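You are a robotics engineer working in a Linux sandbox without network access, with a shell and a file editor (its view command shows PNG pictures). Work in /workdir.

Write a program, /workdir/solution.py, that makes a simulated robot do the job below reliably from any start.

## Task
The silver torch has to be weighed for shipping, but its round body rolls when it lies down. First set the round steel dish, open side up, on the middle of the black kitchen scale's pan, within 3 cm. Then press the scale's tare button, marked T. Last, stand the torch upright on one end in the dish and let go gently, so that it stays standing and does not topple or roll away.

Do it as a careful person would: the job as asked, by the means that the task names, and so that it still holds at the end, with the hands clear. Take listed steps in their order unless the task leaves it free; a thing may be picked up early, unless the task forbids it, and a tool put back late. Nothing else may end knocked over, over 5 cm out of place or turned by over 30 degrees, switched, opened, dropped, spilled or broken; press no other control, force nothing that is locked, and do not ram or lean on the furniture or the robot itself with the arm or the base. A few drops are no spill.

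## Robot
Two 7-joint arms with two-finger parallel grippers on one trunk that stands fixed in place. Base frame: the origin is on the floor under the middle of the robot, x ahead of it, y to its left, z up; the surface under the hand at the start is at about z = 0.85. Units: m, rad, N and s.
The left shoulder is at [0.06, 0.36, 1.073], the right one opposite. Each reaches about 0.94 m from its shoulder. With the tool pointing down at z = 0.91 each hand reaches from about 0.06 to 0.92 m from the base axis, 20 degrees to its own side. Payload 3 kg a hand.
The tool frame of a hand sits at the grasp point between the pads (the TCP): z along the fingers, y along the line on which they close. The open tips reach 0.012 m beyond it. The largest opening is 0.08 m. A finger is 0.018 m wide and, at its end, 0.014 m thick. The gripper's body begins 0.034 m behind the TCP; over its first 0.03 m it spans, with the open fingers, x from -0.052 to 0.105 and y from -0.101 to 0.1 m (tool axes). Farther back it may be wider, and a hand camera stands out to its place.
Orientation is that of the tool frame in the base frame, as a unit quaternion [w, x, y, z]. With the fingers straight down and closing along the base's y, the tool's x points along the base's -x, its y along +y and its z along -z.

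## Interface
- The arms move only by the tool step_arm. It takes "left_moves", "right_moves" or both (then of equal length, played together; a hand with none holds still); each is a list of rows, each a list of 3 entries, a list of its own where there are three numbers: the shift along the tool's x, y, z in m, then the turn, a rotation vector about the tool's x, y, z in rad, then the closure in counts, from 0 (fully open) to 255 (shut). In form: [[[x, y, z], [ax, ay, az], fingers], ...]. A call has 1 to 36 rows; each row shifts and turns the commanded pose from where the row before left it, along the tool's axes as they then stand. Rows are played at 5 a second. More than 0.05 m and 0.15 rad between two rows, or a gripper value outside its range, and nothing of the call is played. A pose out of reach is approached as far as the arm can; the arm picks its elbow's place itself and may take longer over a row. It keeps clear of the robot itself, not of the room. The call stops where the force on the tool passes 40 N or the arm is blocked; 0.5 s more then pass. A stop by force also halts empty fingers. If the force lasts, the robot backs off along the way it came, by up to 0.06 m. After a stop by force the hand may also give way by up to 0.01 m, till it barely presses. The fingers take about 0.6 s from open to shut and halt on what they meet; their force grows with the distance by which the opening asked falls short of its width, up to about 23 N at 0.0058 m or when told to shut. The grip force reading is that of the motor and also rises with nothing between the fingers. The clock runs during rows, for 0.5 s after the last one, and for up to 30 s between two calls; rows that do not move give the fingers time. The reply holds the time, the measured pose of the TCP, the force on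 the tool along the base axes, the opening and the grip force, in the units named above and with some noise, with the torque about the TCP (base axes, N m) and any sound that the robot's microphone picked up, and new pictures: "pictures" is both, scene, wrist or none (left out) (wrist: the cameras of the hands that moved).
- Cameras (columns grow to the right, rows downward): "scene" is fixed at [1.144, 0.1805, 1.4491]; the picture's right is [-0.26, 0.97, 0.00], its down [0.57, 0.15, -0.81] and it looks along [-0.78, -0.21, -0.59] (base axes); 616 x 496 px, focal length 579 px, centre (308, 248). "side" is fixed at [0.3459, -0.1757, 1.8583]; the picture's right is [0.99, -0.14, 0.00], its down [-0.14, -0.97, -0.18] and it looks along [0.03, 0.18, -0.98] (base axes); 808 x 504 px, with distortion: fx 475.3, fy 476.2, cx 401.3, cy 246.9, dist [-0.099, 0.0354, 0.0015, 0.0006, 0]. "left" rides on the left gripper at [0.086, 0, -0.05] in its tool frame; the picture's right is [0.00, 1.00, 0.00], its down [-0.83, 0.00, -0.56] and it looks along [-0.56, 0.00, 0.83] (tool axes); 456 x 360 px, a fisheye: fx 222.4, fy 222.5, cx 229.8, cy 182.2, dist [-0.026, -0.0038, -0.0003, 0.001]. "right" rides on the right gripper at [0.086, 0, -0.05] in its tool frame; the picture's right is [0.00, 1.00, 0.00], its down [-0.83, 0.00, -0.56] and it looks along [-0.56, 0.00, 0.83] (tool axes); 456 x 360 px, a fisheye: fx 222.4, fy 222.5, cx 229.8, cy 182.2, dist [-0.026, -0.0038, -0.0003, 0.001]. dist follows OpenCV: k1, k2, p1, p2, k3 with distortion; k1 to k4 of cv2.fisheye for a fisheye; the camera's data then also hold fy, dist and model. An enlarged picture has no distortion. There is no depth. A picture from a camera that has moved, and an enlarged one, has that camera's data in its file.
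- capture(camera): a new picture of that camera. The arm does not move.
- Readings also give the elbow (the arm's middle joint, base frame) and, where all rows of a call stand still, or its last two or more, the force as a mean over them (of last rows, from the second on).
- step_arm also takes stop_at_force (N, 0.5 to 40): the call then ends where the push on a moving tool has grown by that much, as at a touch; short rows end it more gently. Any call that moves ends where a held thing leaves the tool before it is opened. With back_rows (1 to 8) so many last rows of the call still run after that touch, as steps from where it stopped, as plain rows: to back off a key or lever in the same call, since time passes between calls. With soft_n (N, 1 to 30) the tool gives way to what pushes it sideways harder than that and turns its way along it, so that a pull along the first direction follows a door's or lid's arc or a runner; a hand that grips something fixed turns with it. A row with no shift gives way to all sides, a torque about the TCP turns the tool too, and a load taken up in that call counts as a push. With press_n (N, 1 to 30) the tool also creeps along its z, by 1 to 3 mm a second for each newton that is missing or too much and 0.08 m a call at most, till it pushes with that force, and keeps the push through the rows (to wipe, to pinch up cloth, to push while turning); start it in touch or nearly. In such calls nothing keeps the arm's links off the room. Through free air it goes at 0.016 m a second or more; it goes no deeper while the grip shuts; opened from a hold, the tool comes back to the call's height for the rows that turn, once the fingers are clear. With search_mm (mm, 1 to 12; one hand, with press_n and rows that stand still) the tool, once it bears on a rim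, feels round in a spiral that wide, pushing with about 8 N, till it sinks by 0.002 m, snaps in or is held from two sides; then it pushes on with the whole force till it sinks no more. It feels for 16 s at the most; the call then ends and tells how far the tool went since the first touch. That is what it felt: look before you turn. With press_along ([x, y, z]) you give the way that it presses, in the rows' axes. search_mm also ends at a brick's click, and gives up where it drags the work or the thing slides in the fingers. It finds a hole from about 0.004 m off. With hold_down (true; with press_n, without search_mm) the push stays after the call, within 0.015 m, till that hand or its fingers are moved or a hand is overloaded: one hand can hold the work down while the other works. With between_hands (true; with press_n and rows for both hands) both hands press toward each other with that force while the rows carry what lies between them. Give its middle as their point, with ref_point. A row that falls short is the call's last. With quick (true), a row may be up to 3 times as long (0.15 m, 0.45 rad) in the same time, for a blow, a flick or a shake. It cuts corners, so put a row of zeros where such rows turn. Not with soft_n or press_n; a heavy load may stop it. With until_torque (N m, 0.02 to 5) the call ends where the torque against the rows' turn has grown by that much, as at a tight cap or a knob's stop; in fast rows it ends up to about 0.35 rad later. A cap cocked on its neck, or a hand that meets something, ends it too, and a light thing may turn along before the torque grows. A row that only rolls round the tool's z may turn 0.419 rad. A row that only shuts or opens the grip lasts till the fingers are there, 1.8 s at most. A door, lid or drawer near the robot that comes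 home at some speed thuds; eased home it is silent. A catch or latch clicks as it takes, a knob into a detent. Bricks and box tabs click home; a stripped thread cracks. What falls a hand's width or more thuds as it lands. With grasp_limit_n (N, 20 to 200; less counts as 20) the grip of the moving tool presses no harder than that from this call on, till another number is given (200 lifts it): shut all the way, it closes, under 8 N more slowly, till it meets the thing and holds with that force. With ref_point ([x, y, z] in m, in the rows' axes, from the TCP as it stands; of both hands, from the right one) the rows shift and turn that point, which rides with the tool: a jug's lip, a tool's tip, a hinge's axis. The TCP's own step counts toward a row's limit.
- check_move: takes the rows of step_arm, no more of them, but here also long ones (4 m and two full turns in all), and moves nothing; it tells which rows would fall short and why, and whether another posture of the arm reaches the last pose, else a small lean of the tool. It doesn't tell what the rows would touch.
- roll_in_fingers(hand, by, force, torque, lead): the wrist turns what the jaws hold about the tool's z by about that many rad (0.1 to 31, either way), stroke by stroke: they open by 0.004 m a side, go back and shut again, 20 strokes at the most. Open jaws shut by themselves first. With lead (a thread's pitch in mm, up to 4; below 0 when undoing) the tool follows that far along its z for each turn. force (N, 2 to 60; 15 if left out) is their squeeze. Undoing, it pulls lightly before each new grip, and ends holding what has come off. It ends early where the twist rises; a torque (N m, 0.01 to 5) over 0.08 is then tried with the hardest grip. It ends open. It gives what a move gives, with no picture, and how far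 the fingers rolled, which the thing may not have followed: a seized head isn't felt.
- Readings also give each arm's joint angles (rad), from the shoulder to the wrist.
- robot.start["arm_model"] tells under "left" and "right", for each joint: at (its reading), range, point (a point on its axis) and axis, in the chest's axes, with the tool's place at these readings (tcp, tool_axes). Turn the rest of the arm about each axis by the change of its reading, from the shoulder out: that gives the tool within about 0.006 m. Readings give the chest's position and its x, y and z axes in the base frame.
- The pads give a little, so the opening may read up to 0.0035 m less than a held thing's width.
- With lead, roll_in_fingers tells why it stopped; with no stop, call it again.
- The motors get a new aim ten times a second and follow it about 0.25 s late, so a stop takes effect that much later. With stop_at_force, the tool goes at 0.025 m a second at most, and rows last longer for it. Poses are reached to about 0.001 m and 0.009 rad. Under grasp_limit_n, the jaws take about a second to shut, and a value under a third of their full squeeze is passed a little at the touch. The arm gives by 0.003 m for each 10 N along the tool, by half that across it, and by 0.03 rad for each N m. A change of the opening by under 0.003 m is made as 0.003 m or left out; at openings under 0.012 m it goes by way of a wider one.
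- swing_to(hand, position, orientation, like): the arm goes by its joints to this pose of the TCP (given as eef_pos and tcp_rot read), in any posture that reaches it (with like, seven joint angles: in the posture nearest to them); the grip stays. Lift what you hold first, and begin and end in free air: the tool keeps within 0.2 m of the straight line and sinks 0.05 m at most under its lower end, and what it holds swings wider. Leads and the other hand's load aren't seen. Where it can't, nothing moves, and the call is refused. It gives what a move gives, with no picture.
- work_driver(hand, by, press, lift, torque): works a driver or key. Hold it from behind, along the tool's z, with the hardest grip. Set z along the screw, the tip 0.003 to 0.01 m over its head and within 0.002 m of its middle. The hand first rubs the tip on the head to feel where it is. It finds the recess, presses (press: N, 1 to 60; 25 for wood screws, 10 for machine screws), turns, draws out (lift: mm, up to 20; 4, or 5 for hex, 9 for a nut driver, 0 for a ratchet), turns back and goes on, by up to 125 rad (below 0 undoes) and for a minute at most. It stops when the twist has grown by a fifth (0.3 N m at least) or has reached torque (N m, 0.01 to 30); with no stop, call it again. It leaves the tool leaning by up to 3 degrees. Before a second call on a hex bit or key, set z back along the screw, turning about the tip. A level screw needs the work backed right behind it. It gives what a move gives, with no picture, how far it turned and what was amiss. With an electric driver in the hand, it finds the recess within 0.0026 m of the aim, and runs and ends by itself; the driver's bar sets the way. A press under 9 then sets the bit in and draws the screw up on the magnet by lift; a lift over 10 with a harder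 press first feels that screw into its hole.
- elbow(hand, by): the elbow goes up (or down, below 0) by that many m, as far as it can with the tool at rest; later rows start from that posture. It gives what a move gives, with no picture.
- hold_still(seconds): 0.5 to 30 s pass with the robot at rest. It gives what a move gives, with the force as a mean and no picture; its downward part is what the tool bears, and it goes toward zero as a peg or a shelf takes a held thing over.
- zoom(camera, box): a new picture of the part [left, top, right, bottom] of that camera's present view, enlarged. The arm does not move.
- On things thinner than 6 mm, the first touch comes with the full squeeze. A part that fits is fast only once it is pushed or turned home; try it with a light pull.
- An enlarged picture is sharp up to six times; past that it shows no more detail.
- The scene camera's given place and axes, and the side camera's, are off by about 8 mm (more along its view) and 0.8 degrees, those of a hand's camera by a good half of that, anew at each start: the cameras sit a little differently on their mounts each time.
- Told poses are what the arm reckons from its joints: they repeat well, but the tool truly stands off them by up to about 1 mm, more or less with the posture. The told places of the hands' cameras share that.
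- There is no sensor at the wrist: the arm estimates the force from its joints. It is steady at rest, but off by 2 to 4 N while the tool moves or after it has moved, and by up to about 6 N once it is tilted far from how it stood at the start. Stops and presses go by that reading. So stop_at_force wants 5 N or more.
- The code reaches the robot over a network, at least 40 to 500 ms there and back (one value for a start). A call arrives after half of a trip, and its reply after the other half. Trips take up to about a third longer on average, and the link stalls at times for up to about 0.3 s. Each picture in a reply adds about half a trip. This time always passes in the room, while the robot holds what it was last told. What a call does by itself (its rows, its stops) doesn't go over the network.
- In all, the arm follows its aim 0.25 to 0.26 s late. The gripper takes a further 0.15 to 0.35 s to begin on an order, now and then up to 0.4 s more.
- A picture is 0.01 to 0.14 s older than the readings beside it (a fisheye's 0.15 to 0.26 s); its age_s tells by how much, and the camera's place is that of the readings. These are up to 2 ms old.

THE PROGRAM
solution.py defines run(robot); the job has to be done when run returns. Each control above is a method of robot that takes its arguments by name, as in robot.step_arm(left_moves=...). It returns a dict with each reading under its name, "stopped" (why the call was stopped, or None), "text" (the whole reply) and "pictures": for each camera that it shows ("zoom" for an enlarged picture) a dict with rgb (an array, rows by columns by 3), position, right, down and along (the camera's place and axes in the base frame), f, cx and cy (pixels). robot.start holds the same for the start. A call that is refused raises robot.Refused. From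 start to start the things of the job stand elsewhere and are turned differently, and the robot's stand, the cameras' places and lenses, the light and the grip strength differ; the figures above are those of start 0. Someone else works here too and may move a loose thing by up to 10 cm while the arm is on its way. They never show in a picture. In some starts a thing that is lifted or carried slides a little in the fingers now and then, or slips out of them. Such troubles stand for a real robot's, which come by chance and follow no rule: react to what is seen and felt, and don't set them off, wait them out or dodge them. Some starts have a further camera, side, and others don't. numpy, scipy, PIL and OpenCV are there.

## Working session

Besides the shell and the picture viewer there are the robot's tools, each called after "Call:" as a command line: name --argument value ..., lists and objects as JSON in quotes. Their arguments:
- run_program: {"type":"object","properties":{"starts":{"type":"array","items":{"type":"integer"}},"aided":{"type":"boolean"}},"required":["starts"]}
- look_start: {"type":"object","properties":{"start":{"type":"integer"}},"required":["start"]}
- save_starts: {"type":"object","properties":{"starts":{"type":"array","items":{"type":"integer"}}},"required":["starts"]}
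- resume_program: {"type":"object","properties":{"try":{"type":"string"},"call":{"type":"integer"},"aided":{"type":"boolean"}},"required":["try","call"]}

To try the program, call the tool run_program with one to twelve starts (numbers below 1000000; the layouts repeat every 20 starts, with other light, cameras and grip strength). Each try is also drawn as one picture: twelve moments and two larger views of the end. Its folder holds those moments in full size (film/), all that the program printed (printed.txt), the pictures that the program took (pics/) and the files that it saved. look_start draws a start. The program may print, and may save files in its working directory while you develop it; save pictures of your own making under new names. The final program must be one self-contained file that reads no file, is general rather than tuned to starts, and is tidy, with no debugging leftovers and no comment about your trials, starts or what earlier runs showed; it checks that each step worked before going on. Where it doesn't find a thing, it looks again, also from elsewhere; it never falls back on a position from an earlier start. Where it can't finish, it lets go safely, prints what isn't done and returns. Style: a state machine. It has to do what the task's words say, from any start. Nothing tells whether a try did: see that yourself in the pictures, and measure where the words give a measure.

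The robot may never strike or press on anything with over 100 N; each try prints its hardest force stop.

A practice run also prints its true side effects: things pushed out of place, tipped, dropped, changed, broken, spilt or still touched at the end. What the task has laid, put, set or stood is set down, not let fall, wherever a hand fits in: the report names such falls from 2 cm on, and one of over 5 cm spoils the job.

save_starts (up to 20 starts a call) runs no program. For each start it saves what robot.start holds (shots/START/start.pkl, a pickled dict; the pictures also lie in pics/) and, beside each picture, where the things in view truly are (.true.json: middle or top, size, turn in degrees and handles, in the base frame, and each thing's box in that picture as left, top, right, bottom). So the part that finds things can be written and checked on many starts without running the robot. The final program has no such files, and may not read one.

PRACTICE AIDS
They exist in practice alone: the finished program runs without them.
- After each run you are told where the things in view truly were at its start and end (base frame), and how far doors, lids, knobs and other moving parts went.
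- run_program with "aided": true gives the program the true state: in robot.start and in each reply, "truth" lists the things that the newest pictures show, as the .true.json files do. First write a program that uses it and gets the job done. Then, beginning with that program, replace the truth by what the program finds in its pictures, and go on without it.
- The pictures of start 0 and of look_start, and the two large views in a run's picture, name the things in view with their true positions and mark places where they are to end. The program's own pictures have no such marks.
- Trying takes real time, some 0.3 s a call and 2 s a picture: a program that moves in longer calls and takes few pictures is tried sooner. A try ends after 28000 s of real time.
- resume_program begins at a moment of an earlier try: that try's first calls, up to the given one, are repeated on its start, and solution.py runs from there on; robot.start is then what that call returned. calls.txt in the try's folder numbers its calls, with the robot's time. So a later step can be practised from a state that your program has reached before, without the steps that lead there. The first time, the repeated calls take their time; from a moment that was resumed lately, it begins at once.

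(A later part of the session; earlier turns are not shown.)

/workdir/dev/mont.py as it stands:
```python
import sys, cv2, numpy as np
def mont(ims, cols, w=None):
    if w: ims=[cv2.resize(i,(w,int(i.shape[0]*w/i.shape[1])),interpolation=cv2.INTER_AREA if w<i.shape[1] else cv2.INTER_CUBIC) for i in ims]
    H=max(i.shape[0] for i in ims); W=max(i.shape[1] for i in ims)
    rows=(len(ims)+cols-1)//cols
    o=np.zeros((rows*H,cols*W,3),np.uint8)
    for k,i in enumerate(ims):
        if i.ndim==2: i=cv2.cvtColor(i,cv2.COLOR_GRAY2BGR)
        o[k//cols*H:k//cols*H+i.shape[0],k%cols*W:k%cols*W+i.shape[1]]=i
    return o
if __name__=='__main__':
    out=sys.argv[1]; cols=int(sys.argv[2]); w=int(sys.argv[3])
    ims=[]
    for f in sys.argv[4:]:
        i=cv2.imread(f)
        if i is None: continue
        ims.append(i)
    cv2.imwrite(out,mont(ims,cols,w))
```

Call:
run_program --starts '[6100,6201,6303,6405,6506,6608,6711,6815,6916,7017,7118,7219]'

```text
start 6100: the program ran to its end; ended at 181 s after 136 calls; force stops 0; side effects: none; picture: runs/034_start6100/film.png
truly, at the start (base frame, m): steel parts dish middle [0.385, 0.198, 0.871], turned 73.0 degrees; kitchen scale pan top [0.678, 0.181, 0.868], turned -87.0 degrees; kitchen scale tare button middle [0.577, 0.12, 0.869], slid to -0.0 (shut 0.0, open 0.002); torch middle [0.412, -0.292, 0.872], turned 64.0 degrees; parts dish top [0.385, 0.198, 0.864], turned 73.0 degrees; lid middle [0.59, -0.41, 1.06], turned -70.0 degrees; ink pad middle [0.64, -0.09, 0.858], turned -94.0 degrees; grey laptop right key middle [0.675, 0.473, 0.873], slid to -0.0 (shut 0.0, open 0.002); pen middle [0.64, 0.32, 0.855], turned -10.0 degrees; index card middle [0.58, -0.27, 0.851], turned -85.0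 degrees; rubber stamp middle [0.58, 0.01, 0.889], turned -82.0 degrees; grey laptop down key middle [0.675, 0.491, 0.873], slid to -0.0 (shut 0.0, open 0.002); grey laptop end key middle [0.693, 0.473, 0.873], slid to -0.0 (shut 0.0, open 0.002); grey laptop up key middle [0.674, 0.509, 0.873], slid to -0.0 (shut 0.0, open 0.002); grey laptop pgdn key middle [0.71, 0.473, 0.873], slid to -0.0 (shut 0.0, open 0.002); grey laptop shift key middle [0.692, 0.507, 0.873], slid to -0.0 (shut 0.0, open 0.002)
truly, at the end (base frame, m): steel parts dish middle [0.679, 0.182, 0.889], turned 110.0 degrees; kitchen scale pan top [0.678, 0.181, 0.868], turned -87.0 degrees; kitchen scale tare button middle [0.577, 0.12, 0.869], slid to -0.0 (shut 0.0, open 0.002); torch middle [0.671, 0.186, 0.964], turned -11.0 degrees; parts dish top [0.679, 0.182, 0.882], turned 110.0 degrees; lid middle [0.59, -0.41, 1.06], turned -70.0 degrees; water bottle middle [0.59, -0.41, 0.956], turned -70.0 degrees; index card middle [0.58, -0.27, 0.851], turned -85.0 degrees; pen middle [0.64, 0.32, 0.855], turned -10.0 degrees; kitchen scale middle [0.66, 0.18, 0.859], turned -87.0 degrees; ink pad middle [0.64, -0.09, 0.858], turned -94.0 degrees; rubber stamp middle [0.58, 0.01, 0.889], turned -82.0 degrees
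truly, parts that move: kitchen scale tare button slides from 0 (shut) to 2 (open) mm: -0 at the start, -0 to 1.5 on the way, -0 at the end; grey laptop right key slides from 0 (shut) to 2 (open) mm: -0 at the start, -0 to -0 on the way, -0 at the end; grey laptop down key slides from 0 (shut) to 2 (open) mm: -0 at the start, -0 to -0 on the way, -0 at the end; grey laptop end key slides from 0 (shut) to 2 (open) mm: -0 at the start, -0 to -0 on the way, -0 at the end; grey laptop up key slides from 0 (shut) to 2 (open) mm: -0 at the start, -0 to -0 on the way, -0 at the end; grey laptop pgdn key slides from 0 (shut) to 2 (open) mm: -0 at the start, -0 to -0 on the way, -0 at the end; grey laptop shift key slides from 0 (shut) to 2 (open) mm: -0 at the start, -0 to -0 on the way, -0 at the end; grey laptop left key slides from 0 (shut) to 2 (open) mm: -0 at the start, -0 to -0 on the way, -0 at the end
Done: the dish is on the pan, the scale is tared and the torch stands in the dish.

start 6201: the program ran to its end; ended at 222 s after 151 calls; force stops 0; side effects: none; picture: runs/034_start6201/film.png
truly, at the start (base frame, m): steel parts dish middle [0.408, 0.068, 0.871], turned 135.0 degrees; kitchen scale pan top [0.678, 0.181, 0.868], turned -87.0 degrees; kitchen scale tare button middle [0.577, 0.12, 0.869], slid to -0.0 (shut 0.0, open 0.002); torch middle [0.411, -0.248, 0.872], turned -174.0 degrees; parts dish top [0.408, 0.068, 0.864], turned 135.0 degrees; lid middle [0.59, -0.41, 1.06], turned -70.0 degrees; ink pad middle [0.64, -0.09, 0.858], turned -94.0 degrees; pen middle [0.64, 0.32, 0.855], turned -10.0 degrees; index card middle [0.58, -0.27, 0.851], turned -85.0 degrees; rubber stamp middle [0.58, 0.01, 0.889], turned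 -82.0 degrees; kitchen scale middle [0.66, 0.18, 0.859], turned -87.0 degrees; water bottle middle [0.59, -0.41, 0.956], turned -70.0 degrees; grey laptop right key middle [0.675, 0.473, 0.873], slid to -0.0 (shut 0.0, open 0.002); pencil middle [0.823, -0.067, 0.927], turned -90.0 degrees; grey laptop end key middle [0.693, 0.473, 0.873], slid to -0.0 (shut 0.0, open 0.002); grey laptop down key middle [0.675, 0.491, 0.873], slid to -0.0 (shut 0.0, open 0.002)
truly, at the end (base frame, m): steel parts dish middle [0.678, 0.189, 0.889], turned 145.0 degrees; kitchen scale pan top [0.678, 0.181, 0.868], turned -87.0 degrees; kitchen scale tare button middle [0.577, 0.12, 0.869], slid to -0.0 (shut 0.0, open 0.002); torch middle [0.668, 0.192, 0.964], turned -11.0 degrees; parts dish top [0.678, 0.189, 0.882], turned 145.0 degrees; lid middle [0.59, -0.41, 1.06], turned -70.0 degrees; water bottle middle [0.59, -0.41, 0.956], turned -70.0 degrees; index card middle [0.58, -0.27, 0.851], turned -85.0 degrees; pen middle [0.64, 0.32, 0.855], turned -10.0 degrees; kitchen scale middle [0.66, 0.18, 0.859], turned -87.0 degrees; ink pad middle [0.64, -0.09, 0.858], turned -94.0 degrees; rubber stamp middle [0.58, 0.01, 0.889], turned -82.0 degrees
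truly, parts that move: kitchen scale tare button slides from 0 (shut) to 2 (open) mm: -0 at the start, -0 to 1.5 on the way, -0 at the end; grey laptop right key slides from 0 (shut) to 2 (open) mm: -0 at the start, -0 to -0 on the way, -0 at the end; grey laptop end key slides from 0 (shut) to 2 (open) mm: -0 at the start, -0 to -0 on the way, -0 at the end; grey laptop down key slides from 0 (shut) to 2 (open) mm: -0 at the start, -0 to -0 on the way, -0 at the end; grey laptop pgdn key slides from 0 (shut) to 2 (open) mm: -0 at the start, -0 to -0 on the way, -0 at the end; grey laptop pgup key slides from 0 (shut) to 2 (open) mm: -0 at the start, -0 to -0 on the way, -0 at the end; grey laptop shift key slides from 0 (shut) to 2 (open) mm: -0 at the start, -0 to -0 on the way, -0 at the end; grey laptop enter key slides from 0 (shut) to 2 (open) mm: -0 at the start, -0 to -0 on the way, -0 at the end
The dish is not where it was seen before.
The dish is not where it was seen before.
Done: the dish is on the pan, the scale is tared and the torch stands in the dish.

start 6303: the program ran to its end; ended at 220 s after 155 calls; force stops 0; side effects: none; picture: runs/034_start6303/film.png
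truly, at the start (base frame, m): steel parts dish middle [0.4, 0.069, 0.871], turned -140.0 degrees; kitchen scale pan top [0.678, 0.131, 0.868], turned -87.0 degrees; kitchen scale tare button middle [0.577, 0.07, 0.869], slid to -0.0 (shut 0.0, open 0.002); torch middle [0.445, -0.109, 0.872], turned 173.0 degrees; parts dish top [0.4, 0.069, 0.864], turned -140.0 degrees; ink pad middle [0.64, -0.14, 0.858], turned -94.0 degrees; rubber stamp middle [0.58, -0.04, 0.889], turned -82.0 degrees; lid middle [0.59, -0.46, 1.06], turned -70.0 degrees; index card middle [0.58, -0.32, 0.851], turned -85.0 degrees; pencil middle [0.823, -0.117, 0.927], turned -90.0 degrees; water bottle middle [0.59, -0.46, 0.956], turned -70.0 degrees; pen middle [0.64, 0.27, 0.855], turned -10.0 degrees; pencil middle [0.837, -0.117, 0.927], turned -90.0 degrees; pen pot middle [0.83, -0.1, 0.899], turned -90.0 degrees; kitchen scale middle [0.66, 0.13, 0.859], turned -87.0 degrees; grey laptop right key middle [0.675, 0.423, 0.873], slid to -0.0 (shut 0.0, open 0.002)
truly, at the end (base frame, m): steel parts dish middle [0.678, 0.131, 0.889], turned -104.0 degrees; kitchen scale pan top [0.678, 0.131, 0.868], turned -87.0 degrees; kitchen scale tare button middle [0.577, 0.07, 0.869], slid to -0.0 (shut 0.0, open 0.002); torch middle [0.669, 0.13, 0.964], turned 66.0 degrees; parts dish top [0.678, 0.131, 0.882], turned -104.0 degrees; lid middle [0.59, -0.46, 1.06], turned -70.0 degrees; water bottle middle [0.59, -0.46, 0.956], turned -70.0 degrees; index card middle [0.58, -0.32, 0.851], turned -85.0 degrees; pen middle [0.64, 0.27, 0.855], turned -10.0 degrees; ink pad middle [0.64, -0.14, 0.858], turned -94.0 degrees; rubber stamp middle [0.58, -0.04, 0.889], turned -82.0 degrees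; demo flyer middle [0.435, 0.52, 0.85], its own corners [[0.351, 0.423, 0.85], [0.498, 0.408, 0.85], [0.52, 0.617, 0.85], [0.373, 0.632, 0.85]], 100% lying open; kitchen scale middle [0.66, 0.13, 0.859], turned -87.0 degrees
truly, parts that move: kitchen scale tare button slides from 0 (shut) to 2 (open) mm: -0 at the start, -0 to 1.5 on the way, -0 at the end; grey laptop right key slides from 0 (shut) to 2 (open) mm: -0 at the start, -0 to -0 on the way, -0 at the end; grey laptop down key slides from 0 (shut) to 2 (open) mm: -0 at the start, -0 to -0 on the way, -0 at the end; grey laptop shift key slides from 0 (shut) to 2 (open) mm: -0 at the start, -0 to -0 on the way, -0 at the end; grey laptop enter key slides from 0 (shut) to 2 (open) mm: -0 at the start, -0 to -0 on the way, -0 at the end; grey laptop backspace key slides from 0 (shut) to 2 (open) mm: -0 at the start, -0 to -0 on the way, -0 at the end; right cupboard left door turns from 0 (shut) to 100 (open) degrees: 0 at the start, 0 to 0 on the way, 0 at the end; grey laptop end key slides from 0 (shut) to 2 (open) mm: -0 at the start, -0 to -0 on the way, -0 at the end
Setback in close_in: the torch was not found
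Done: the dish is on the pan, the scale is tared and the torch stands in the dish.

start 6405: the program ran to its end; ended at 246 s after 166 calls; force stops 0; side effects: none; picture: runs/034_start6405/film.png
truly, at the start (base frame, m): steel parts dish middle [0.418, 0.325, 0.871], turned -55.0 degrees; kitchen scale pan top [0.678, 0.181, 0.868], turned -87.0 degrees; kitchen scale tare button middle [0.577, 0.121, 0.869], slid to -0.0 (shut 0.0, open 0.002); torch middle [0.401, -0.07, 0.872], turned -22.0 degrees; parts dish top [0.418, 0.325, 0.864], turned -55.0 degrees; pen middle [0.64, 0.32, 0.855], turned -10.0 degrees; demo flyer middle [0.435, 0.57, 0.85], its own corners [[0.35, 0.473, 0.85], [0.498, 0.458, 0.85], [0.52, 0.667, 0.85], [0.372, 0.682, 0.85]], 100% lying open; kitchen scale middle [0.66, 0.18, 0.859], turned -87.0 degrees; rubber stamp middle [0.58, 0.01, 0.889], turned -82.0 degrees; grey laptop right key middle [0.675, 0.473, 0.873], slid to -0.0 (shut 0.0, open 0.002); grey laptop down key middle [0.675, 0.491, 0.873], slid to -0.0 (shut 0.0, open 0.002); grey laptop end key middle [0.692, 0.473, 0.873], slid to -0.0 (shut 0.0, open 0.002); grey laptop up key middle [0.674, 0.509, 0.873], slid to -0.0 (shut 0.0, open 0.002); grey laptop left key middle [0.674, 0.527, 0.873], slid to -0.0 (shut 0.0, open 0.002); grey laptop pgdn key middle [0.71, 0.473, 0.873], slid to -0.0 (shut 0.0, open 0.002); grey laptop shift key middle [0.692, 0.507, 0.873], slid to -0.0 (shut 0.0, open 0.002)
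truly, at the end (base frame, m): steel parts dish middle [0.681, 0.183, 0.889], turned -36.0 degrees; kitchen scale pan top [0.678, 0.181, 0.868], turned -87.0 degrees; kitchen scale tare button middle [0.577, 0.121, 0.869], slid to -0.0 (shut 0.0, open 0.002); torch middle [0.68, 0.181, 0.964], turned 56.0 degrees; parts dish top [0.681, 0.183, 0.882], turned -36.0 degrees; lid middle [0.59, -0.41, 1.06], turned -70.0 degrees; water bottle middle [0.59, -0.41, 0.956], turned -70.0 degrees; index card middle [0.58, -0.27, 0.851], turned -85.0 degrees; pen middle [0.64, 0.32, 0.855], turned -10.0 degrees; kitchen scale middle [0.66, 0.18, 0.859], turned -87.0 degrees; ink pad middle [0.64, -0.09, 0.858], turned -94.0 degrees; rubber stamp middle [0.58, 0.01, 0.889], turned -82.0 degrees
truly, parts that move: kitchen scale tare button slides from 0 (shut) to 2 (open) mm: -0 at the start, -0 to 1.5 on the way, -0 at the end; grey laptop right key slides from 0 (shut) to 2 (open) mm: -0 at the start, -0 to -0 on the way, -0 at the end; grey laptop down key slides from 0 (shut) to 2 (open) mm: -0 at the start, -0 to -0 on the way, -0 at the end; grey laptop end key slides from 0 (shut) to 2 (open) mm: -0 at the start, -0 to -0 on the way, -0 at the end; grey laptop up key slides from 0 (shut) to 2 (open) mm: -0 at the start, -0 to -0 on the way, -0 at the end; grey laptop left key slides from 0 (shut) to 2 (open) mm: -0 at the start, -0 to -0 on the way, -0 at the end; grey laptop pgdn key slides from 0 (shut) to 2 (open) mm: -0 at the start, -0 to -0 on the way, -0 at the end; grey laptop shift key slides from 0 (shut) to 2 (open) mm: -0 at the start, -0 to -0 on the way, -0 at the end
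Setback in carry: the load has slipped out of the fingers
Done: the dish is on the pan, the scale is tared and the torch stands in the dish.

start 6506: the program ran to its end; ended at 209 s after 130 calls; force stops 0; side effects: none; picture: runs/034_start6506/film.png
truly, at the start (base frame, m): steel parts dish middle [0.434, 0.144, 0.871], turned -105.0 degrees; kitchen scale pan top [0.728, 0.131, 0.868], turned -87.0 degrees; kitchen scale tare button middle [0.627, 0.07, 0.869], slid to -0.0 (shut 0.0, open 0.002); torch middle [0.48, -0.302, 0.872], turned 135.0 degrees; parts dish top [0.434, 0.144, 0.864], turned -105.0 degrees; lid middle [0.64, -0.46, 1.06], turned -70.0 degrees; ink pad middle [0.69, -0.14, 0.858], turned -94.0 degrees; index card middle [0.63, -0.32, 0.851], turned -85.0 degrees; water bottle middle [0.64, -0.46, 0.956], turned -70.0 degrees; rubber stamp middle [0.63, -0.04, 0.889], turned -82.0 degrees; pencil middle [0.873, -0.117, 0.927], turned -90.0 degrees; pen middle [0.69, 0.27, 0.855], turned -10.0 degrees; pencil middle [0.887, -0.117, 0.927], turned -90.0 degrees; grey laptop right key middle [0.725, 0.423, 0.873], slid to -0.0 (shut 0.0, open 0.002); grey laptop down key middle [0.725, 0.441, 0.873], slid to -0.0 (shut 0.0, open 0.002); grey laptop end key middle [0.743, 0.423, 0.873], slid to -0.0 (shut 0.0, open 0.002)
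truly, at the end (base frame, m): steel parts dish middle [0.732, 0.128, 0.889], turned -149.0 degrees; kitchen scale pan top [0.728, 0.131, 0.868], turned -87.0 degrees; kitchen scale tare button middle [0.627, 0.07, 0.869], slid to -0.0 (shut 0.0, open 0.002); torch middle [0.727, 0.129, 0.964], turned -16.0 degrees; parts dish top [0.732, 0.128, 0.882], turned -149.0 degrees; lid middle [0.64, -0.46, 1.06], turned -70.0 degrees; water bottle middle [0.64, -0.46, 0.956], turned -70.0 degrees; index card middle [0.63, -0.32, 0.851], turned -85.0 degrees; pen middle [0.69, 0.27, 0.855], turned -10.0 degrees; demo flyer middle [0.485, 0.52, 0.85], its own corners [[0.401, 0.423, 0.85], [0.548, 0.408, 0.85], [0.57, 0.617, 0.85], [0.423, 0.632, 0.85]], 100% lying open; rubber stamp middle [0.63, -0.04, 0.889], turned -82.0 degrees; ink pad middle [0.69, -0.14, 0.858], turned -94.0 degrees
truly, parts that move: kitchen scale tare button slides from 0 (shut) to 2 (open) mm: -0 at the start, -0 to 1.5 on the way, -0 at the end; grey laptop right key slides from 0 (shut) to 2 (open) mm: -0 at the start, -0 to -0 on the way, -0 at the end; grey laptop down key slides from 0 (shut) to 2 (open) mm: -0 at the start, -0 to -0 on the way, -0 at the end; grey laptop end key slides from 0 (shut) to 2 (open) mm: -0 at the start, -0 to -0 on the way, -0 at the end; right cupboard left door turns from 0 (shut) to 100 (open) degrees: 0 at the start, 0 to 0 on the way, 0 at the end; grey laptop pgdn key slides from 0 (shut) to 2 (open) mm: -0 at the start, -0 to -0 on the way, -0 at the end; grey laptop pgup key slides from 0 (shut) to 2 (open) mm: -0 at the start, -0 to -0 on the way, -0 at the end; grey laptop up key slides from 0 (shut) to 2 (open) mm: -0 at the start, -0 to -0 on the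 way, -0 at the end
Done: the dish is on the pan, the scale is tared and the torch stands in the dish.

start 6608: the program ran to its end; ended at 174 s after 132 calls; force stops 0; side effects: none; picture: runs/034_start6608/film.png
truly, at the start (base frame, m): steel parts dish middle [0.485, 0.277, 0.871], turned 96.0 degrees; kitchen scale pan top [0.728, 0.131, 0.868], turned -87.0 degrees; kitchen scale tare button middle [0.627, 0.071, 0.869], slid to -0.0 (shut 0.0, open 0.002); torch middle [0.464, 0.007, 0.872], turned -160.0 degrees; parts dish top [0.485, 0.277, 0.864], turned 96.0 degrees; rubber stamp middle [0.63, -0.04, 0.889], turned -82.0 degrees; demo flyer middle [0.485, 0.52, 0.85], its own corners [[0.4, 0.423, 0.85], [0.548, 0.408, 0.85], [0.57, 0.617, 0.85], [0.422, 0.632, 0.85]], 100% lying open; ink pad middle [0.69, -0.14, 0.858], turned -94.0 degrees; grey laptop left key middle [0.724, 0.477, 0.873], slid to -0.0 (shut 0.0, open 0.002); grey laptop ctrl key middle [0.724, 0.494, 0.873], slid to -0.0 (shut 0.0, open 0.002); grey laptop up key middle [0.724, 0.459, 0.873], slid to -0.0 (shut 0.0, open 0.002); grey laptop alt key middle [0.724, 0.512, 0.873], slid to -0.0 (shut 0.0, open 0.002); grey laptop down key middle [0.725, 0.441, 0.873], slid to -0.0 (shut 0.0, open 0.002); grey laptop right key middle [0.725, 0.423, 0.873], slid to -0.0 (shut 0.0, open 0.002); index card middle [0.63, -0.32, 0.851], turned -85.0 degrees; grey laptop space key middle [0.723, 0.572, 0.873], slid to -0.0 (shut 0.0, open 0.002)
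truly, at the end (base frame, m): steel parts dish middle [0.733, 0.135, 0.889], turned 63.0 degrees; kitchen scale pan top [0.728, 0.131, 0.868], turned -87.0 degrees; kitchen scale tare button middle [0.627, 0.071, 0.869], slid to -0.0 (shut 0.0, open 0.002); torch middle [0.73, 0.136, 0.964], turned 59.0 degrees; parts dish top [0.733, 0.135, 0.882], turned 63.0 degrees; lid middle [0.64, -0.46, 1.06], turned -70.0 degrees; water bottle middle [0.64, -0.46, 0.956], turned -70.0 degrees; index card middle [0.63, -0.32, 0.851], turned -85.0 degrees; pen middle [0.69, 0.27, 0.855], turned -10.0 degrees; demo flyer middle [0.485, 0.52, 0.85], its own corners [[0.4, 0.423, 0.85], [0.548, 0.408, 0.85], [0.57, 0.617, 0.85], [0.422, 0.632, 0.85]], 100% lying open; rubber stamp middle [0.63, -0.04, 0.889], turned -82.0 degrees; ink pad middle [0.69, -0.14, 0.858], turned -94.0 degrees
truly, parts that move: kitchen scale tare button slides from 0 (shut) to 2 (open) mm: -0 at the start, -0 to 1.4 on the way, -0 at the end; grey laptop left key slides from 0 (shut) to 2 (open) mm: -0 at the start, -0 to -0 on the way, -0 at the end; grey laptop ctrl key slides from 0 (shut) to 2 (open) mm: -0 at the start, -0 to -0 on the way, -0 at the end; grey laptop up key slides from 0 (shut) to 2 (open) mm: -0 at the start, -0 to -0 on the way, -0 at the end; grey laptop alt key slides from 0 (shut) to 2 (open) mm: -0 at the start, -0 to -0 on the way, -0 at the end; grey laptop down key slides from 0 (shut) to 2 (open) mm: -0 at the start, -0 to -0 on the way, -0 at the end; grey laptop right key slides from 0 (shut) to 2 (open) mm: -0 at the start, -0 to -0 on the way, -0 at the end; grey laptop space key slides from 0 (shut) to 2 (open) mm: -0 at the start, -0 to -0 on the way, -0 at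 the end
Done: the dish is on the pan, the scale is tared and the torch stands in the dish.

start 6711: the program ran to its end; ended at 201 s after 139 calls; force stops 0; side effects: none; picture: runs/034_start6711/film.png
truly, at the start (base frame, m): steel parts dish middle [0.389, 0.084, 0.871], turned 90.0 degrees; kitchen scale pan top [0.678, 0.181, 0.868], turned -87.0 degrees; kitchen scale tare button middle [0.577, 0.12, 0.869], slid to -0.0 (shut 0.0, open 0.002); torch middle [0.44, -0.209, 0.872], turned 77.0 degrees; parts dish top [0.389, 0.084, 0.864], turned 90.0 degrees; lid middle [0.59, -0.41, 1.06], turned -70.0 degrees; ink pad middle [0.64, -0.09, 0.858], turned -94.0 degrees; index card middle [0.58, -0.27, 0.851], turned -85.0 degrees; pencil middle [0.823, -0.067, 0.927], turned -90.0 degrees; pencil middle [0.837, -0.067, 0.927], turned -90.0 degrees; rubber stamp middle [0.58, 0.01, 0.889], turned -82.0 degrees; water bottle middle [0.59, -0.41, 0.956], turned -70.0 degrees; pen pot middle [0.83, -0.05, 0.899], turned -90.0 degrees; pen middle [0.64, 0.32, 0.855], turned -10.0 degrees; leaflet tray middle [0.85, -0.3, 0.882], turned -92.0 degrees; kitchen scale middle [0.66, 0.18, 0.859], turned -87.0 degrees
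truly, at the end (base frame, m): steel parts dish middle [0.677, 0.178, 0.889], turned 69.0 degrees; kitchen scale pan top [0.678, 0.181, 0.868], turned -87.0 degrees; kitchen scale tare button middle [0.577, 0.12, 0.869], slid to -0.0 (shut 0.0, open 0.002); torch middle [0.669, 0.18, 0.964], turned -6.0 degrees; parts dish top [0.677, 0.178, 0.882], turned 69.0 degrees; lid middle [0.59, -0.41, 1.06], turned -70.0 degrees; water bottle middle [0.59, -0.41, 0.956], turned -70.0 degrees; index card middle [0.58, -0.27, 0.851], turned -85.0 degrees; pen middle [0.64, 0.32, 0.855], turned -10.0 degrees; kitchen scale middle [0.66, 0.18, 0.859], turned -87.0 degrees; ink pad middle [0.64, -0.09, 0.858], turned -94.0 degrees; rubber stamp middle [0.58, 0.01, 0.889], turned -82.0 degrees
truly, parts that move: kitchen scale tare button slides from 0 (shut) to 2 (open) mm: -0 at the start, -0 to 1.5 on the way, -0 at the end; right cupboard left door turns from 0 (shut) to 100 (open) degrees: 0 at the start, 0 to 0 on the way, 0 at the end; grey laptop pgdn key slides from 0 (shut) to 2 (open) mm: -0 at the start, -0 to -0 on the way, -0 at the end; grey laptop pgup key slides from 0 (shut) to 2 (open) mm: -0 at the start, -0 to -0 on the way, -0 at the end; grey laptop shift key slides from 0 (shut) to 2 (open) mm: -0 at the start, -0 to -0 on the way, -0 at the end; grey laptop home key slides from 0 (shut) to 2 (open) mm: -0 at the start, -0 to -0 on the way, -0 at the end; grey laptop enter key slides from 0 (shut) to 2 (open) mm: -0 at the start, -0 to -0 on the way, -0 at the end; grey laptop backslash key slides from 0 (shut) to 2 (open) mm: -0 at the start, -0 to -0 on the way, -0 at the end
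Done: the dish is on the pan, the scale is tared and the torch stands in the dish.

start 6815: the program ran to its end; ended at 313 s after 168 calls; force stops 0; side effects: none; picture: runs/034_start6815/film.png
truly, at the start (base frame, m): steel parts dish middle [0.447, 0.114, 0.871], turned -9.0 degrees; kitchen scale pan top [0.678, 0.081, 0.868], turned -87.0 degrees; kitchen scale tare button middle [0.577, 0.02, 0.869], slid to -0.0 (shut 0.0, open 0.002); torch middle [0.418, -0.398, 0.872], turned 81.0 degrees; parts dish top [0.447, 0.114, 0.864], turned -9.0 degrees; pen middle [0.64, 0.22, 0.855], turned -10.0 degrees; kitchen scale middle [0.66, 0.08, 0.859], turned -87.0 degrees; lid middle [0.59, -0.51, 1.06], turned -70.0 degrees; rubber stamp middle [0.58, -0.09, 0.889], turned -82.0 degrees; ink pad middle [0.64, -0.19, 0.858], turned -94.0 degrees; grey laptop right key middle [0.675, 0.373, 0.873], slid to -0.0 (shut 0.0, open 0.002); index card middle [0.58, -0.37, 0.851], turned -85.0 degrees; grey laptop end key middle [0.693, 0.373, 0.873], slid to -0.0 (shut 0.0, open 0.002); grey laptop down key middle [0.675, 0.391, 0.873], slid to -0.0 (shut 0.0, open 0.002); grey laptop pgdn key middle [0.71, 0.373, 0.873], slid to -0.0 (shut 0.0, open 0.002); grey laptop up key middle [0.674, 0.409, 0.873], slid to -0.0 (shut 0.0, open 0.002)
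truly, at the end (base frame, m): steel parts dish middle [0.675, 0.083, 0.889], turned 26.0 degrees; kitchen scale pan top [0.678, 0.081, 0.868], turned -87.0 degrees; kitchen scale tare button middle [0.577, 0.02, 0.869], slid to -0.0 (shut 0.0, open 0.002); torch middle [0.665, 0.09, 0.964], turned -29.0 degrees; parts dish top [0.675, 0.083, 0.882], turned 26.0 degrees; lid middle [0.59, -0.51, 1.06], turned -70.0 degrees; rubber stamp middle [0.58, -0.09, 0.889], turned -82.0 degrees; index card middle [0.58, -0.37, 0.851], turned -85.0 degrees; demo flyer middle [0.435, 0.47, 0.85], its own corners [[0.351, 0.373, 0.85], [0.498, 0.358, 0.85], [0.52, 0.567, 0.85], [0.372, 0.582, 0.85]], 100% lying open; ink pad middle [0.64, -0.19, 0.858], turned -94.0 degrees; pen middle [0.64, 0.22, 0.855], turned -10.0 degrees; water bottle middle [0.59, -0.51, 0.956], turned -70.0 degrees; grey laptop right key middle [0.675, 0.373, 0.873], slid to -0.0 (shut 0.0, open 0.002); grey laptop down key middle [0.675, 0.391, 0.873], slid to -0.0 (shut 0.0, open 0.002); grey laptop up key middle [0.674, 0.409, 0.873], slid to -0.0 (shut 0.0, open 0.002); grey laptop end key middle [0.693, 0.373, 0.873], slid to -0.0 (shut 0.0, open 0.002)
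truly, parts that move: kitchen scale tare button slides from 0 (shut) to 2 (open) mm: -0 at the start, -0 to 1.5 on the way, -0 at the end; grey laptop right key slides from 0 (shut) to 2 (open) mm: -0 at the start, -0 to -0 on the way, -0 at the end; grey laptop end key slides from 0 (shut) to 2 (open) mm: -0 at the start, -0 to -0 on the way, -0 at the end; grey laptop down key slides from 0 (shut) to 2 (open) mm: -0 at the start, -0 to -0 on the way, -0 at the end; grey laptop pgdn key slides from 0 (shut) to 2 (open) mm: -0 at the start, -0 to -0 on the way, -0 at the end; grey laptop up key slides from 0 (shut) to 2 (open) mm: -0 at the start, -0 to -0 on the way, -0 at the end; grey laptop shift key slides from 0 (shut) to 2 (open) mm: -0 at the start, -0 to -0 on the way, -0 at the end; grey laptop left key slides from 0 (shut) to 2 (open) mm: -0 at the start, -0 to -0 on the way, -0 at the end
The dish is not where it was seen before.
Done: the dish is on the pan, the scale is tared and the torch stands in the dish.

start 6916: the program ran to its end; ended at 242 s after 156 calls; force stops 0; side effects: none; picture: runs/034_start6916/film.png
truly, at the start (base frame, m): steel parts dish middle [0.365, 0.21, 0.871], turned 128.0 degrees; kitchen scale pan top [0.628, 0.181, 0.868], turned -87.0 degrees; kitchen scale tare button middle [0.527, 0.121, 0.869], slid to -0.0 (shut 0.0, open 0.002); torch middle [0.379, -0.283, 0.872], turned 147.0 degrees; parts dish top [0.365, 0.21, 0.864], turned 128.0 degrees; rubber stamp middle [0.53, 0.01, 0.889], turned -82.0 degrees; pencil middle [0.773, -0.067, 0.927], turned -90.0 degrees; ink pad middle [0.59, -0.09, 0.858], turned -94.0 degrees; pencil middle [0.787, -0.067, 0.927], turned -90.0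 degrees; pen middle [0.59, 0.32, 0.855], turned -10.0 degrees; pen pot middle [0.78, -0.05, 0.899], turned -90.0 degrees; lid middle [0.54, -0.41, 1.06], turned -70.0 degrees; grey laptop right key middle [0.625, 0.473, 0.873], slid to -0.0 (shut 0.0, open 0.002); kitchen scale middle [0.61, 0.18, 0.859], turned -87.0 degrees; grey laptop down key middle [0.625, 0.491, 0.873], slid to -0.0 (shut 0.0, open 0.002); grey laptop end key middle [0.642, 0.473, 0.873], slid to -0.0 (shut 0.0, open 0.002)
truly, at the end (base frame, m): steel parts dish middle [0.631, 0.184, 0.889], turned 99.0 degrees; kitchen scale pan top [0.628, 0.181, 0.868], turned -87.0 degrees; kitchen scale tare button middle [0.527, 0.121, 0.869], slid to -0.0 (shut 0.0, open 0.002); torch middle [0.626, 0.187, 0.964], turned -6.0 degrees; parts dish top [0.631, 0.184, 0.882], turned 99.0 degrees; lid middle [0.54, -0.41, 1.06], turned -70.0 degrees; water bottle middle [0.54, -0.41, 0.956], turned -70.0 degrees; index card middle [0.53, -0.27, 0.851], turned -85.0 degrees; pen middle [0.59, 0.32, 0.855], turned -10.0 degrees; kitchen scale middle [0.61, 0.18, 0.859], turned -87.0 degrees; ink pad middle [0.59, -0.09, 0.858], turned -94.0 degrees; rubber stamp middle [0.53, 0.01, 0.889], turned -82.0 degrees; grey laptop right key middle [0.625, 0.473, 0.873], slid to -0.0 (shut 0.0, open 0.002); grey laptop down key middle [0.625, 0.491, 0.873], slid to -0.0 (shut 0.0, open 0.002); grey laptop end key middle [0.642, 0.473, 0.873], slid to -0.0 (shut 0.0, open 0.002)
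truly, parts that move: kitchen scale tare button slides from 0 (shut) to 2 (open) mm: -0 at the start, -0 to 1.5 on the way, -0 at the end; grey laptop right key slides from 0 (shut) to 2 (open) mm: -0 at the start, -0 to -0 on the way, -0 at the end; grey laptop down key slides from 0 (shut) to 2 (open) mm: -0 at the start, -0 to -0 on the way, -0 at the end; grey laptop end key slides from 0 (shut) to 2 (open) mm: -0 at the start, -0 to -0 on the way, -0 at the end; grey laptop up key slides from 0 (shut) to 2 (open) mm: -0 at the start, -0 to -0 on the way, -0 at the end; grey laptop left key slides from 0 (shut) to 2 (open) mm: -0 at the start, -0 to -0 on the way, -0 at the end; grey laptop ctrl key slides from 0 (shut) to 2 (open) mm: -0 at the start, -0 to -0 on the way, -0 at the end; grey laptop alt key slides from 0 (shut) to 2 (open) mm: -0 at the start, -0 to -0 on the way, -0 at the end
Setback in close_in: the torch was not found
Done: the dish is on the pan, the scale is tared and the torch stands in the dish.

start 7017: the program ran to its end; ended at 308 s after 204 calls; force stops 0; side effects: none; picture: runs/034_start7017/film.png
truly, at the start (base frame, m): steel parts dish middle [0.363, 0.098, 0.871], turned -90.0 degrees; kitchen scale pan top [0.628, 0.081, 0.868], turned -87.0 degrees; kitchen scale tare button middle [0.527, 0.02, 0.869], slid to -0.0 (shut 0.0, open 0.002); torch middle [0.341, -0.342, 0.872], turned -113.0 degrees; parts dish top [0.363, 0.098, 0.864], turned -90.0 degrees; lid middle [0.54, -0.51, 1.06], turned -70.0 degrees; pen middle [0.59, 0.22, 0.855], turned -10.0 degrees; ink pad middle [0.59, -0.19, 0.858], turned -94.0 degrees; grey laptop right key middle [0.625, 0.373, 0.873], slid to -0.0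 (shut 0.0, open 0.002); water bottle middle [0.54, -0.51, 0.956], turned -70.0 degrees; grey laptop end key middle [0.643, 0.373, 0.873], slid to -0.0 (shut 0.0, open 0.002); index card middle [0.53, -0.37, 0.851], turned -85.0 degrees; grey laptop down key middle [0.625, 0.391, 0.873], slid to -0.0 (shut 0.0, open 0.002); grey laptop pgdn key middle [0.66, 0.373, 0.873], slid to -0.0 (shut 0.0, open 0.002); grey laptop up key middle [0.624, 0.409, 0.873], slid to -0.0 (shut 0.0, open 0.002); grey laptop pgup key middle [0.678, 0.373, 0.873], slid to -0.0 (shut 0.0, open 0.002)
truly, at the end (base frame, m): steel parts dish middle [0.631, 0.085, 0.889], turned -93.0 degrees; kitchen scale pan top [0.628, 0.081, 0.868], turned -87.0 degrees; kitchen scale tare button middle [0.527, 0.02, 0.869], slid to -0.0 (shut 0.0, open 0.002); torch middle [0.628, 0.081, 0.964], turned 59.0 degrees; parts dish top [0.631, 0.085, 0.882], turned -93.0 degrees; lid middle [0.54, -0.51, 1.06], turned -70.0 degrees; rubber stamp middle [0.53, -0.09, 0.889], turned -82.0 degrees; ink pad middle [0.59, -0.19, 0.858], turned -94.0 degrees; index card middle [0.53, -0.37, 0.851], turned -85.0 degrees; pen middle [0.59, 0.22, 0.855], turned -10.0 degrees; water bottle middle [0.54, -0.51, 0.956], turned -70.0 degrees; demo flyer middle [0.385, 0.47, 0.85], its own corners [[0.301, 0.373, 0.85], [0.448, 0.358, 0.85], [0.47, 0.567, 0.85], [0.322, 0.582, 0.85]], 100% lying open; grey laptop right key middle [0.625, 0.373, 0.873], slid to -0.0 (shut 0.0, open 0.002); grey laptop down key middle [0.625, 0.391, 0.873], slid to -0.0 (shut 0.0, open 0.002); grey laptop end key middle [0.643, 0.373, 0.873], slid to -0.0 (shut 0.0, open 0.002); grey laptop up key middle [0.624, 0.409, 0.873], slid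 to -0.0 (shut 0.0, open 0.002)
truly, parts that move: kitchen scale tare button slides from 0 (shut) to 2 (open) mm: -0 at the start, -0 to 1.5 on the way, -0 at the end; grey laptop right key slides from 0 (shut) to 2 (open) mm: -0 at the start, -0 to -0 on the way, -0 at the end; grey laptop end key slides from 0 (shut) to 2 (open) mm: -0 at the start, -0 to -0 on the way, -0 at the end; grey laptop down key slides from 0 (shut) to 2 (open) mm: -0 at the start, -0 to -0 on the way, -0 at the end; grey laptop pgdn key slides from 0 (shut) to 2 (open) mm: -0 at the start, -0 to -0 on the way, -0 at the end; grey laptop up key slides from 0 (shut) to 2 (open) mm: -0 at the start, -0 to -0 on the way, -0 at the end; grey laptop pgup key slides from 0 (shut) to 2 (open) mm: -0 at the start, -0 to -0 on the way, -0 at the end; grey laptop space key slides from 0 (shut) to 2 (open) mm: -0 at the start, -0 to -0 on the way, -0 at the end
The dish is not where it was seen before.
Setback in carry: the load has slipped out of the fingers
Setback in carry: the load has slipped out of the fingers
Done: the dish is on the pan, the scale is tared and the torch stands in the dish.

start 7118: the program ran to its end; ended at 184 s after 133 calls; force stops 0; side effects: none; picture: runs/034_start7118/film.png
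truly, at the start (base frame, m): steel parts dish middle [0.405, 0.204, 0.871], turned -127.0 degrees; kitchen scale pan top [0.678, 0.131, 0.868], turned -87.0 degrees; kitchen scale tare button middle [0.577, 0.07, 0.869], slid to -0.0 (shut 0.0, open 0.002); torch middle [0.44, -0.09, 0.872], turned 78.0 degrees; parts dish top [0.405, 0.204, 0.864], turned -127.0 degrees; rubber stamp middle [0.58, -0.04, 0.889], turned -82.0 degrees; ink pad middle [0.64, -0.14, 0.858], turned -94.0 degrees; pencil middle [0.823, -0.117, 0.927], turned -90.0 degrees; pencil middle [0.837, -0.117, 0.927], turned -90.0 degrees; pen pot middle [0.83, -0.1, 0.899], turned -90.0 degrees; demo flyer middle [0.435, 0.52, 0.85], its own corners [[0.351, 0.423, 0.85], [0.498, 0.408, 0.85], [0.52, 0.617, 0.85], [0.373, 0.632, 0.85]], 100% lying open; index card middle [0.58, -0.32, 0.851], turned -85.0 degrees; kitchen scale middle [0.66, 0.13, 0.859], turned -87.0 degrees; pen middle [0.64, 0.27, 0.855], turned -10.0 degrees; grey laptop right key middle [0.675, 0.423, 0.873], slid to -0.0 (shut 0.0, open 0.002); grey laptop down key middle [0.675, 0.441, 0.873], slid to -0.0 (shut 0.0, open 0.002)
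truly, at the end (base frame, m): steel parts dish middle [0.68, 0.138, 0.889], turned -109.0 degrees; kitchen scale pan top [0.678, 0.131, 0.868], turned -87.0 degrees; kitchen scale tare button middle [0.577, 0.07, 0.869], slid to -0.0 (shut 0.0, open 0.002); torch middle [0.672, 0.144, 0.964], turned -17.0 degrees; parts dish top [0.68, 0.138, 0.882], turned -109.0 degrees; lid middle [0.59, -0.46, 1.06], turned -70.0 degrees; water bottle middle [0.59, -0.46, 0.956], turned -70.0 degrees; index card middle [0.58, -0.32, 0.851], turned -85.0 degrees; pen middle [0.64, 0.27, 0.855], turned -10.0 degrees; ink pad middle [0.64, -0.14, 0.858], turned -94.0 degrees; rubber stamp middle [0.58, -0.04, 0.889], turned -82.0 degrees; demo flyer middle [0.435, 0.52, 0.85], its own corners [[0.351, 0.423, 0.85], [0.498, 0.408, 0.85], [0.52, 0.617, 0.85], [0.373, 0.632, 0.85]], 100% lying open; kitchen scale middle [0.66, 0.13, 0.859], turned -87.0 degrees
truly, parts that move: kitchen scale tare button slides from 0 (shut) to 2 (open) mm: -0 at the start, -0 to 1.5 on the way, -0 at the end; grey laptop right key slides from 0 (shut) to 2 (open) mm: -0 at the start, -0 to -0 on the way, -0 at the end; grey laptop down key slides from 0 (shut) to 2 (open) mm: -0 at the start, -0 to -0 on the way, -0 at the end; grey laptop shift key slides from 0 (shut) to 2 (open) mm: -0 at the start, -0 to -0 on the way, -0 at the end; grey laptop enter key slides from 0 (shut) to 2 (open) mm: -0 at the start, -0 to -0 on the way, -0 at the end; grey laptop backslash key slides from 0 (shut) to 2 (open) mm: -0 at the start, -0 to -0 on the way, -0 at the end; grey laptop backspace key slides from 0 (shut) to 2 (open) mm: -0 at the start, -0 to -0 on the way, -0 at the end; grey laptop end key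 slides from 0 (shut) to 2 (open) mm: -0 at the start, -0 to -0 on the way, -0 at the end
Done: the dish is on the pan, the scale is tared and the torch stands in the dish.

start 7219: the program ran to its end; ended at 294 s after 213 calls; force stops 0; side effects: none; picture: runs/034_start7219/film.png
truly, at the start (base frame, m): steel parts dish middle [0.405, 0.205, 0.871], turned 101.0 degrees; kitchen scale pan top [0.678, 0.131, 0.868], turned -87.0 degrees; kitchen scale tare button middle [0.577, 0.07, 0.869], slid to -0.0 (shut 0.0, open 0.002); torch middle [0.473, -0.37, 0.872], turned -103.0 degrees; parts dish top [0.405, 0.205, 0.864], turned 101.0 degrees; pen middle [0.64, 0.27, 0.855], turned -10.0 degrees; lid middle [0.59, -0.46, 1.06], turned -70.0 degrees; kitchen scale middle [0.66, 0.13, 0.859], turned -87.0 degrees; grey laptop right key middle [0.675, 0.423, 0.873], slid to -0.0 (shut 0.0, open 0.002); grey laptop end key middle [0.693, 0.423, 0.873], slid to -0.0 (shut 0.0, open 0.002); ink pad middle [0.64, -0.14, 0.858], turned -94.0 degrees; grey laptop down key middle [0.675, 0.441, 0.873], slid to -0.0 (shut 0.0, open 0.002); grey laptop pgdn key middle [0.71, 0.423, 0.873], slid to -0.0 (shut 0.0, open 0.002); grey laptop up key middle [0.674, 0.459, 0.873], slid to -0.0 (shut 0.0, open 0.002); grey laptop pgup key middle [0.728, 0.423, 0.873], slid to -0.0 (shut 0.0, open 0.002); grey laptop shift key middle [0.692, 0.457, 0.873], slid to -0.0 (shut 0.0, open 0.002)
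truly, at the end (base frame, m): steel parts dish middle [0.681, 0.133, 0.889], turned 129.0 degrees; kitchen scale pan top [0.678, 0.131, 0.868], turned -87.0 degrees; kitchen scale tare button middle [0.577, 0.07, 0.869], slid to -0.0 (shut 0.0, open 0.002); torch middle [0.676, 0.138, 0.964], turned -37.0 degrees; parts dish top [0.681, 0.133, 0.882], turned 129.0 degrees; lid middle [0.59, -0.46, 1.06], turned -70.0 degrees; water bottle middle [0.59, -0.46, 0.956], turned -70.0 degrees; index card middle [0.58, -0.32, 0.851], turned -85.0 degrees; pen middle [0.64, 0.27, 0.855], turned -10.0 degrees; ink pad middle [0.64, -0.14, 0.858], turned -94.0 degrees; rubber stamp middle [0.58, -0.04, 0.889], turned -82.0 degrees; demo flyer middle [0.435, 0.52, 0.85], its own corners [[0.351, 0.423, 0.85], [0.498, 0.408, 0.85], [0.52, 0.617, 0.85], [0.373, 0.632, 0.85]], 100% lying open; kitchen scale middle [0.66, 0.13, 0.859], turned -87.0 degrees
truly, parts that move: kitchen scale tare button slides from 0 (shut) to 2 (open) mm: -0 at the start, -0 to 1.5 on the way, -0 at the end; grey laptop right key slides from 0 (shut) to 2 (open) mm: -0 at the start, -0 to -0 on the way, -0 at the end; grey laptop end key slides from 0 (shut) to 2 (open) mm: -0 at the start, -0 to -0 on the way, -0 at the end; grey laptop down key slides from 0 (shut) to 2 (open) mm: -0 at the start, -0 to -0 on the way, -0 at the end; grey laptop pgdn key slides from 0 (shut) to 2 (open) mm: -0 at the start, -0 to -0 on the way, -0 at the end; grey laptop up key slides from 0 (shut) to 2 (open) mm: -0 at the start, -0 to -0 on the way, -0 at the end; grey laptop pgup key slides from 0 (shut) to 2 (open) mm: -0 at the start, -0 to -0 on the way, -0 at the end; grey laptop shift key slides from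 0 (shut) to 2 (open) mm: -0 at the start, -0 to -0 on the way, -0 at the end
Setback in carry: the load has slipped out of the fingers
Setback in carry: the load has slipped out of the fingers
Setback in carry: the load has slipped out of the fingers
Done: the dish is on the pan, the scale is tared and the torch stands in the dish.
```

```bash
cd /workdir; cmp solution.py runs/034_start7219/solution.py && echo same; ls runs/034_start7219/film | tr '\n' ' '; ls runs/034_start7219/pics | grep -v json | tail -5; python - <<'EOF'
import sys,glob,cv2; sys.path.insert(0,'/workdir/dev')
from mont import mont
ims=[]
for r in sorted(glob.glob('/workdir/runs/034_*')):
    f=sorted(p for p in glob.glob(r+'/pics/*scene.png'))[-1]
    im=cv2.resize(cv2.imread(f)[130:,150:],(373,293)); cv2.putText(im,r[-4:],(4,16),0,0.6,(0,255,255),2); ims.append(im)
cv2.imwrite('/tmp/x.png',mont(ims,4))
EOF
```

```text
same
00_0s.png 01_19s.png 02_49s.png 03_66s.png 04_82s.png 05_108s.png 06_126s.png 07_155s.png 08_185s.png 09_216s.png 10_261s.png 11_294s.png 238_right.png
239_scene.png
240_zoom.png
241_zoom.png
242_zoom.png
```

View /tmp/x.png

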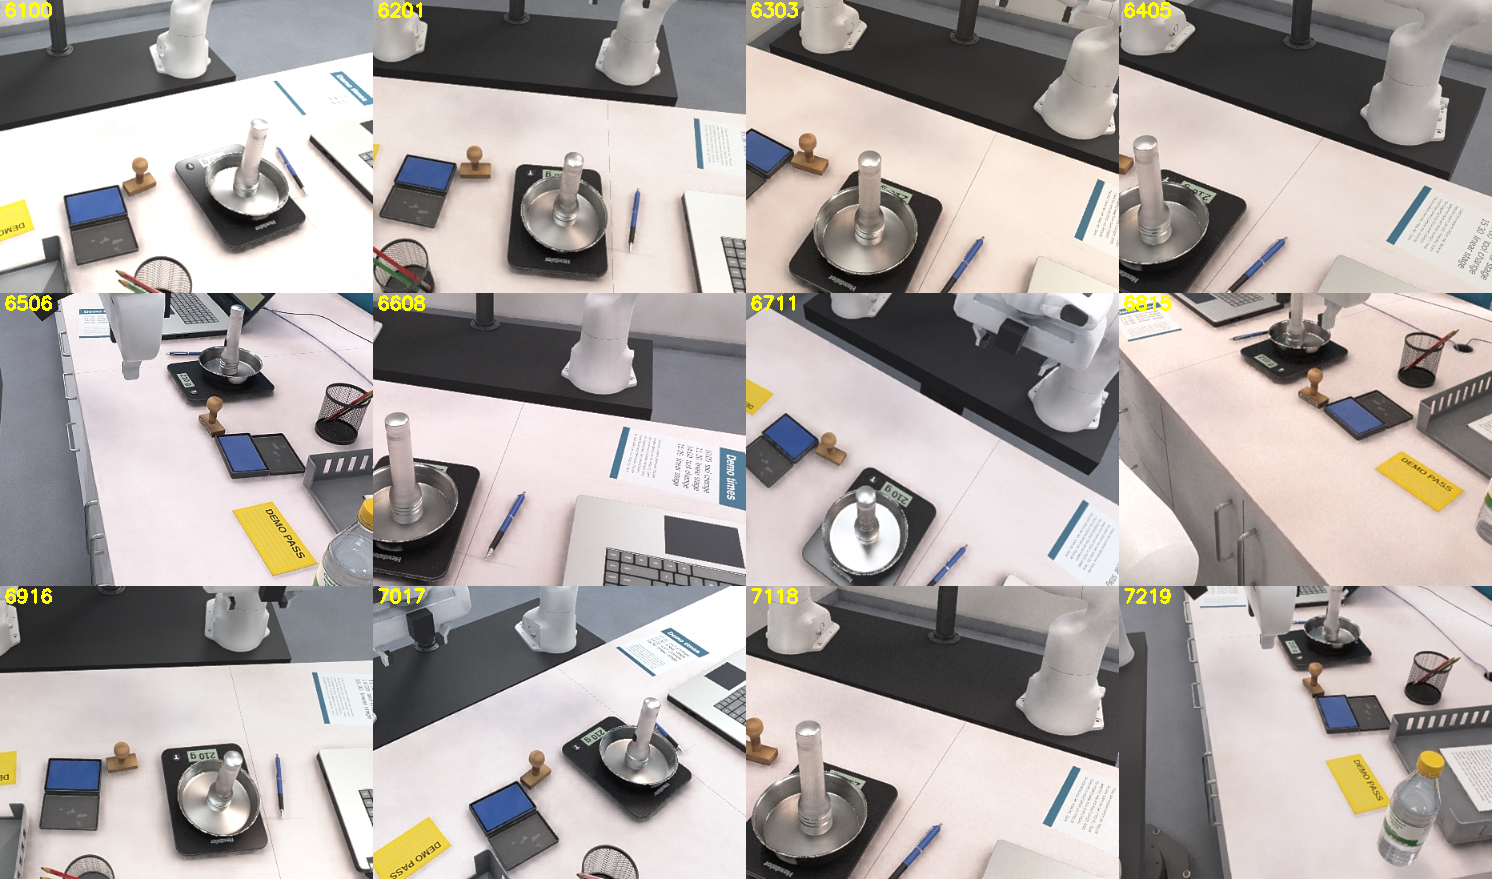

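```bash
cd /workdir; python - <<'EOF'
import sys,glob,cv2,numpy as np; sys.path.insert(0,'/workdir/dev')
from mont import mont
ims=[]
for r in sorted(glob.glob('/workdir/runs/034_*')):
    P=sorted(glob.glob(r+'/pics/*.png')); k=max(i for i,p in enumerate(P) if 'scene' in p)
    im=cv2.resize(cv2.imread(P[k+1]),(300,300)); cv2.putText(im,r[-4:],(4,16),0,0.6,(0,0,255),2); ims.append(im)
cv2.imwrite('/tmp/x.png',mont(ims,4))
rows=[]
for s in (6405,7017,7219):
    rows.append(cv2.resize(cv2.imread('/workdir/runs/034_start%d/film.png'%s)[:600],(1066,500)))
cv2.imwrite('/tmp/y.png',np.vstack(rows))
EOF
```

```text
(no output)
```

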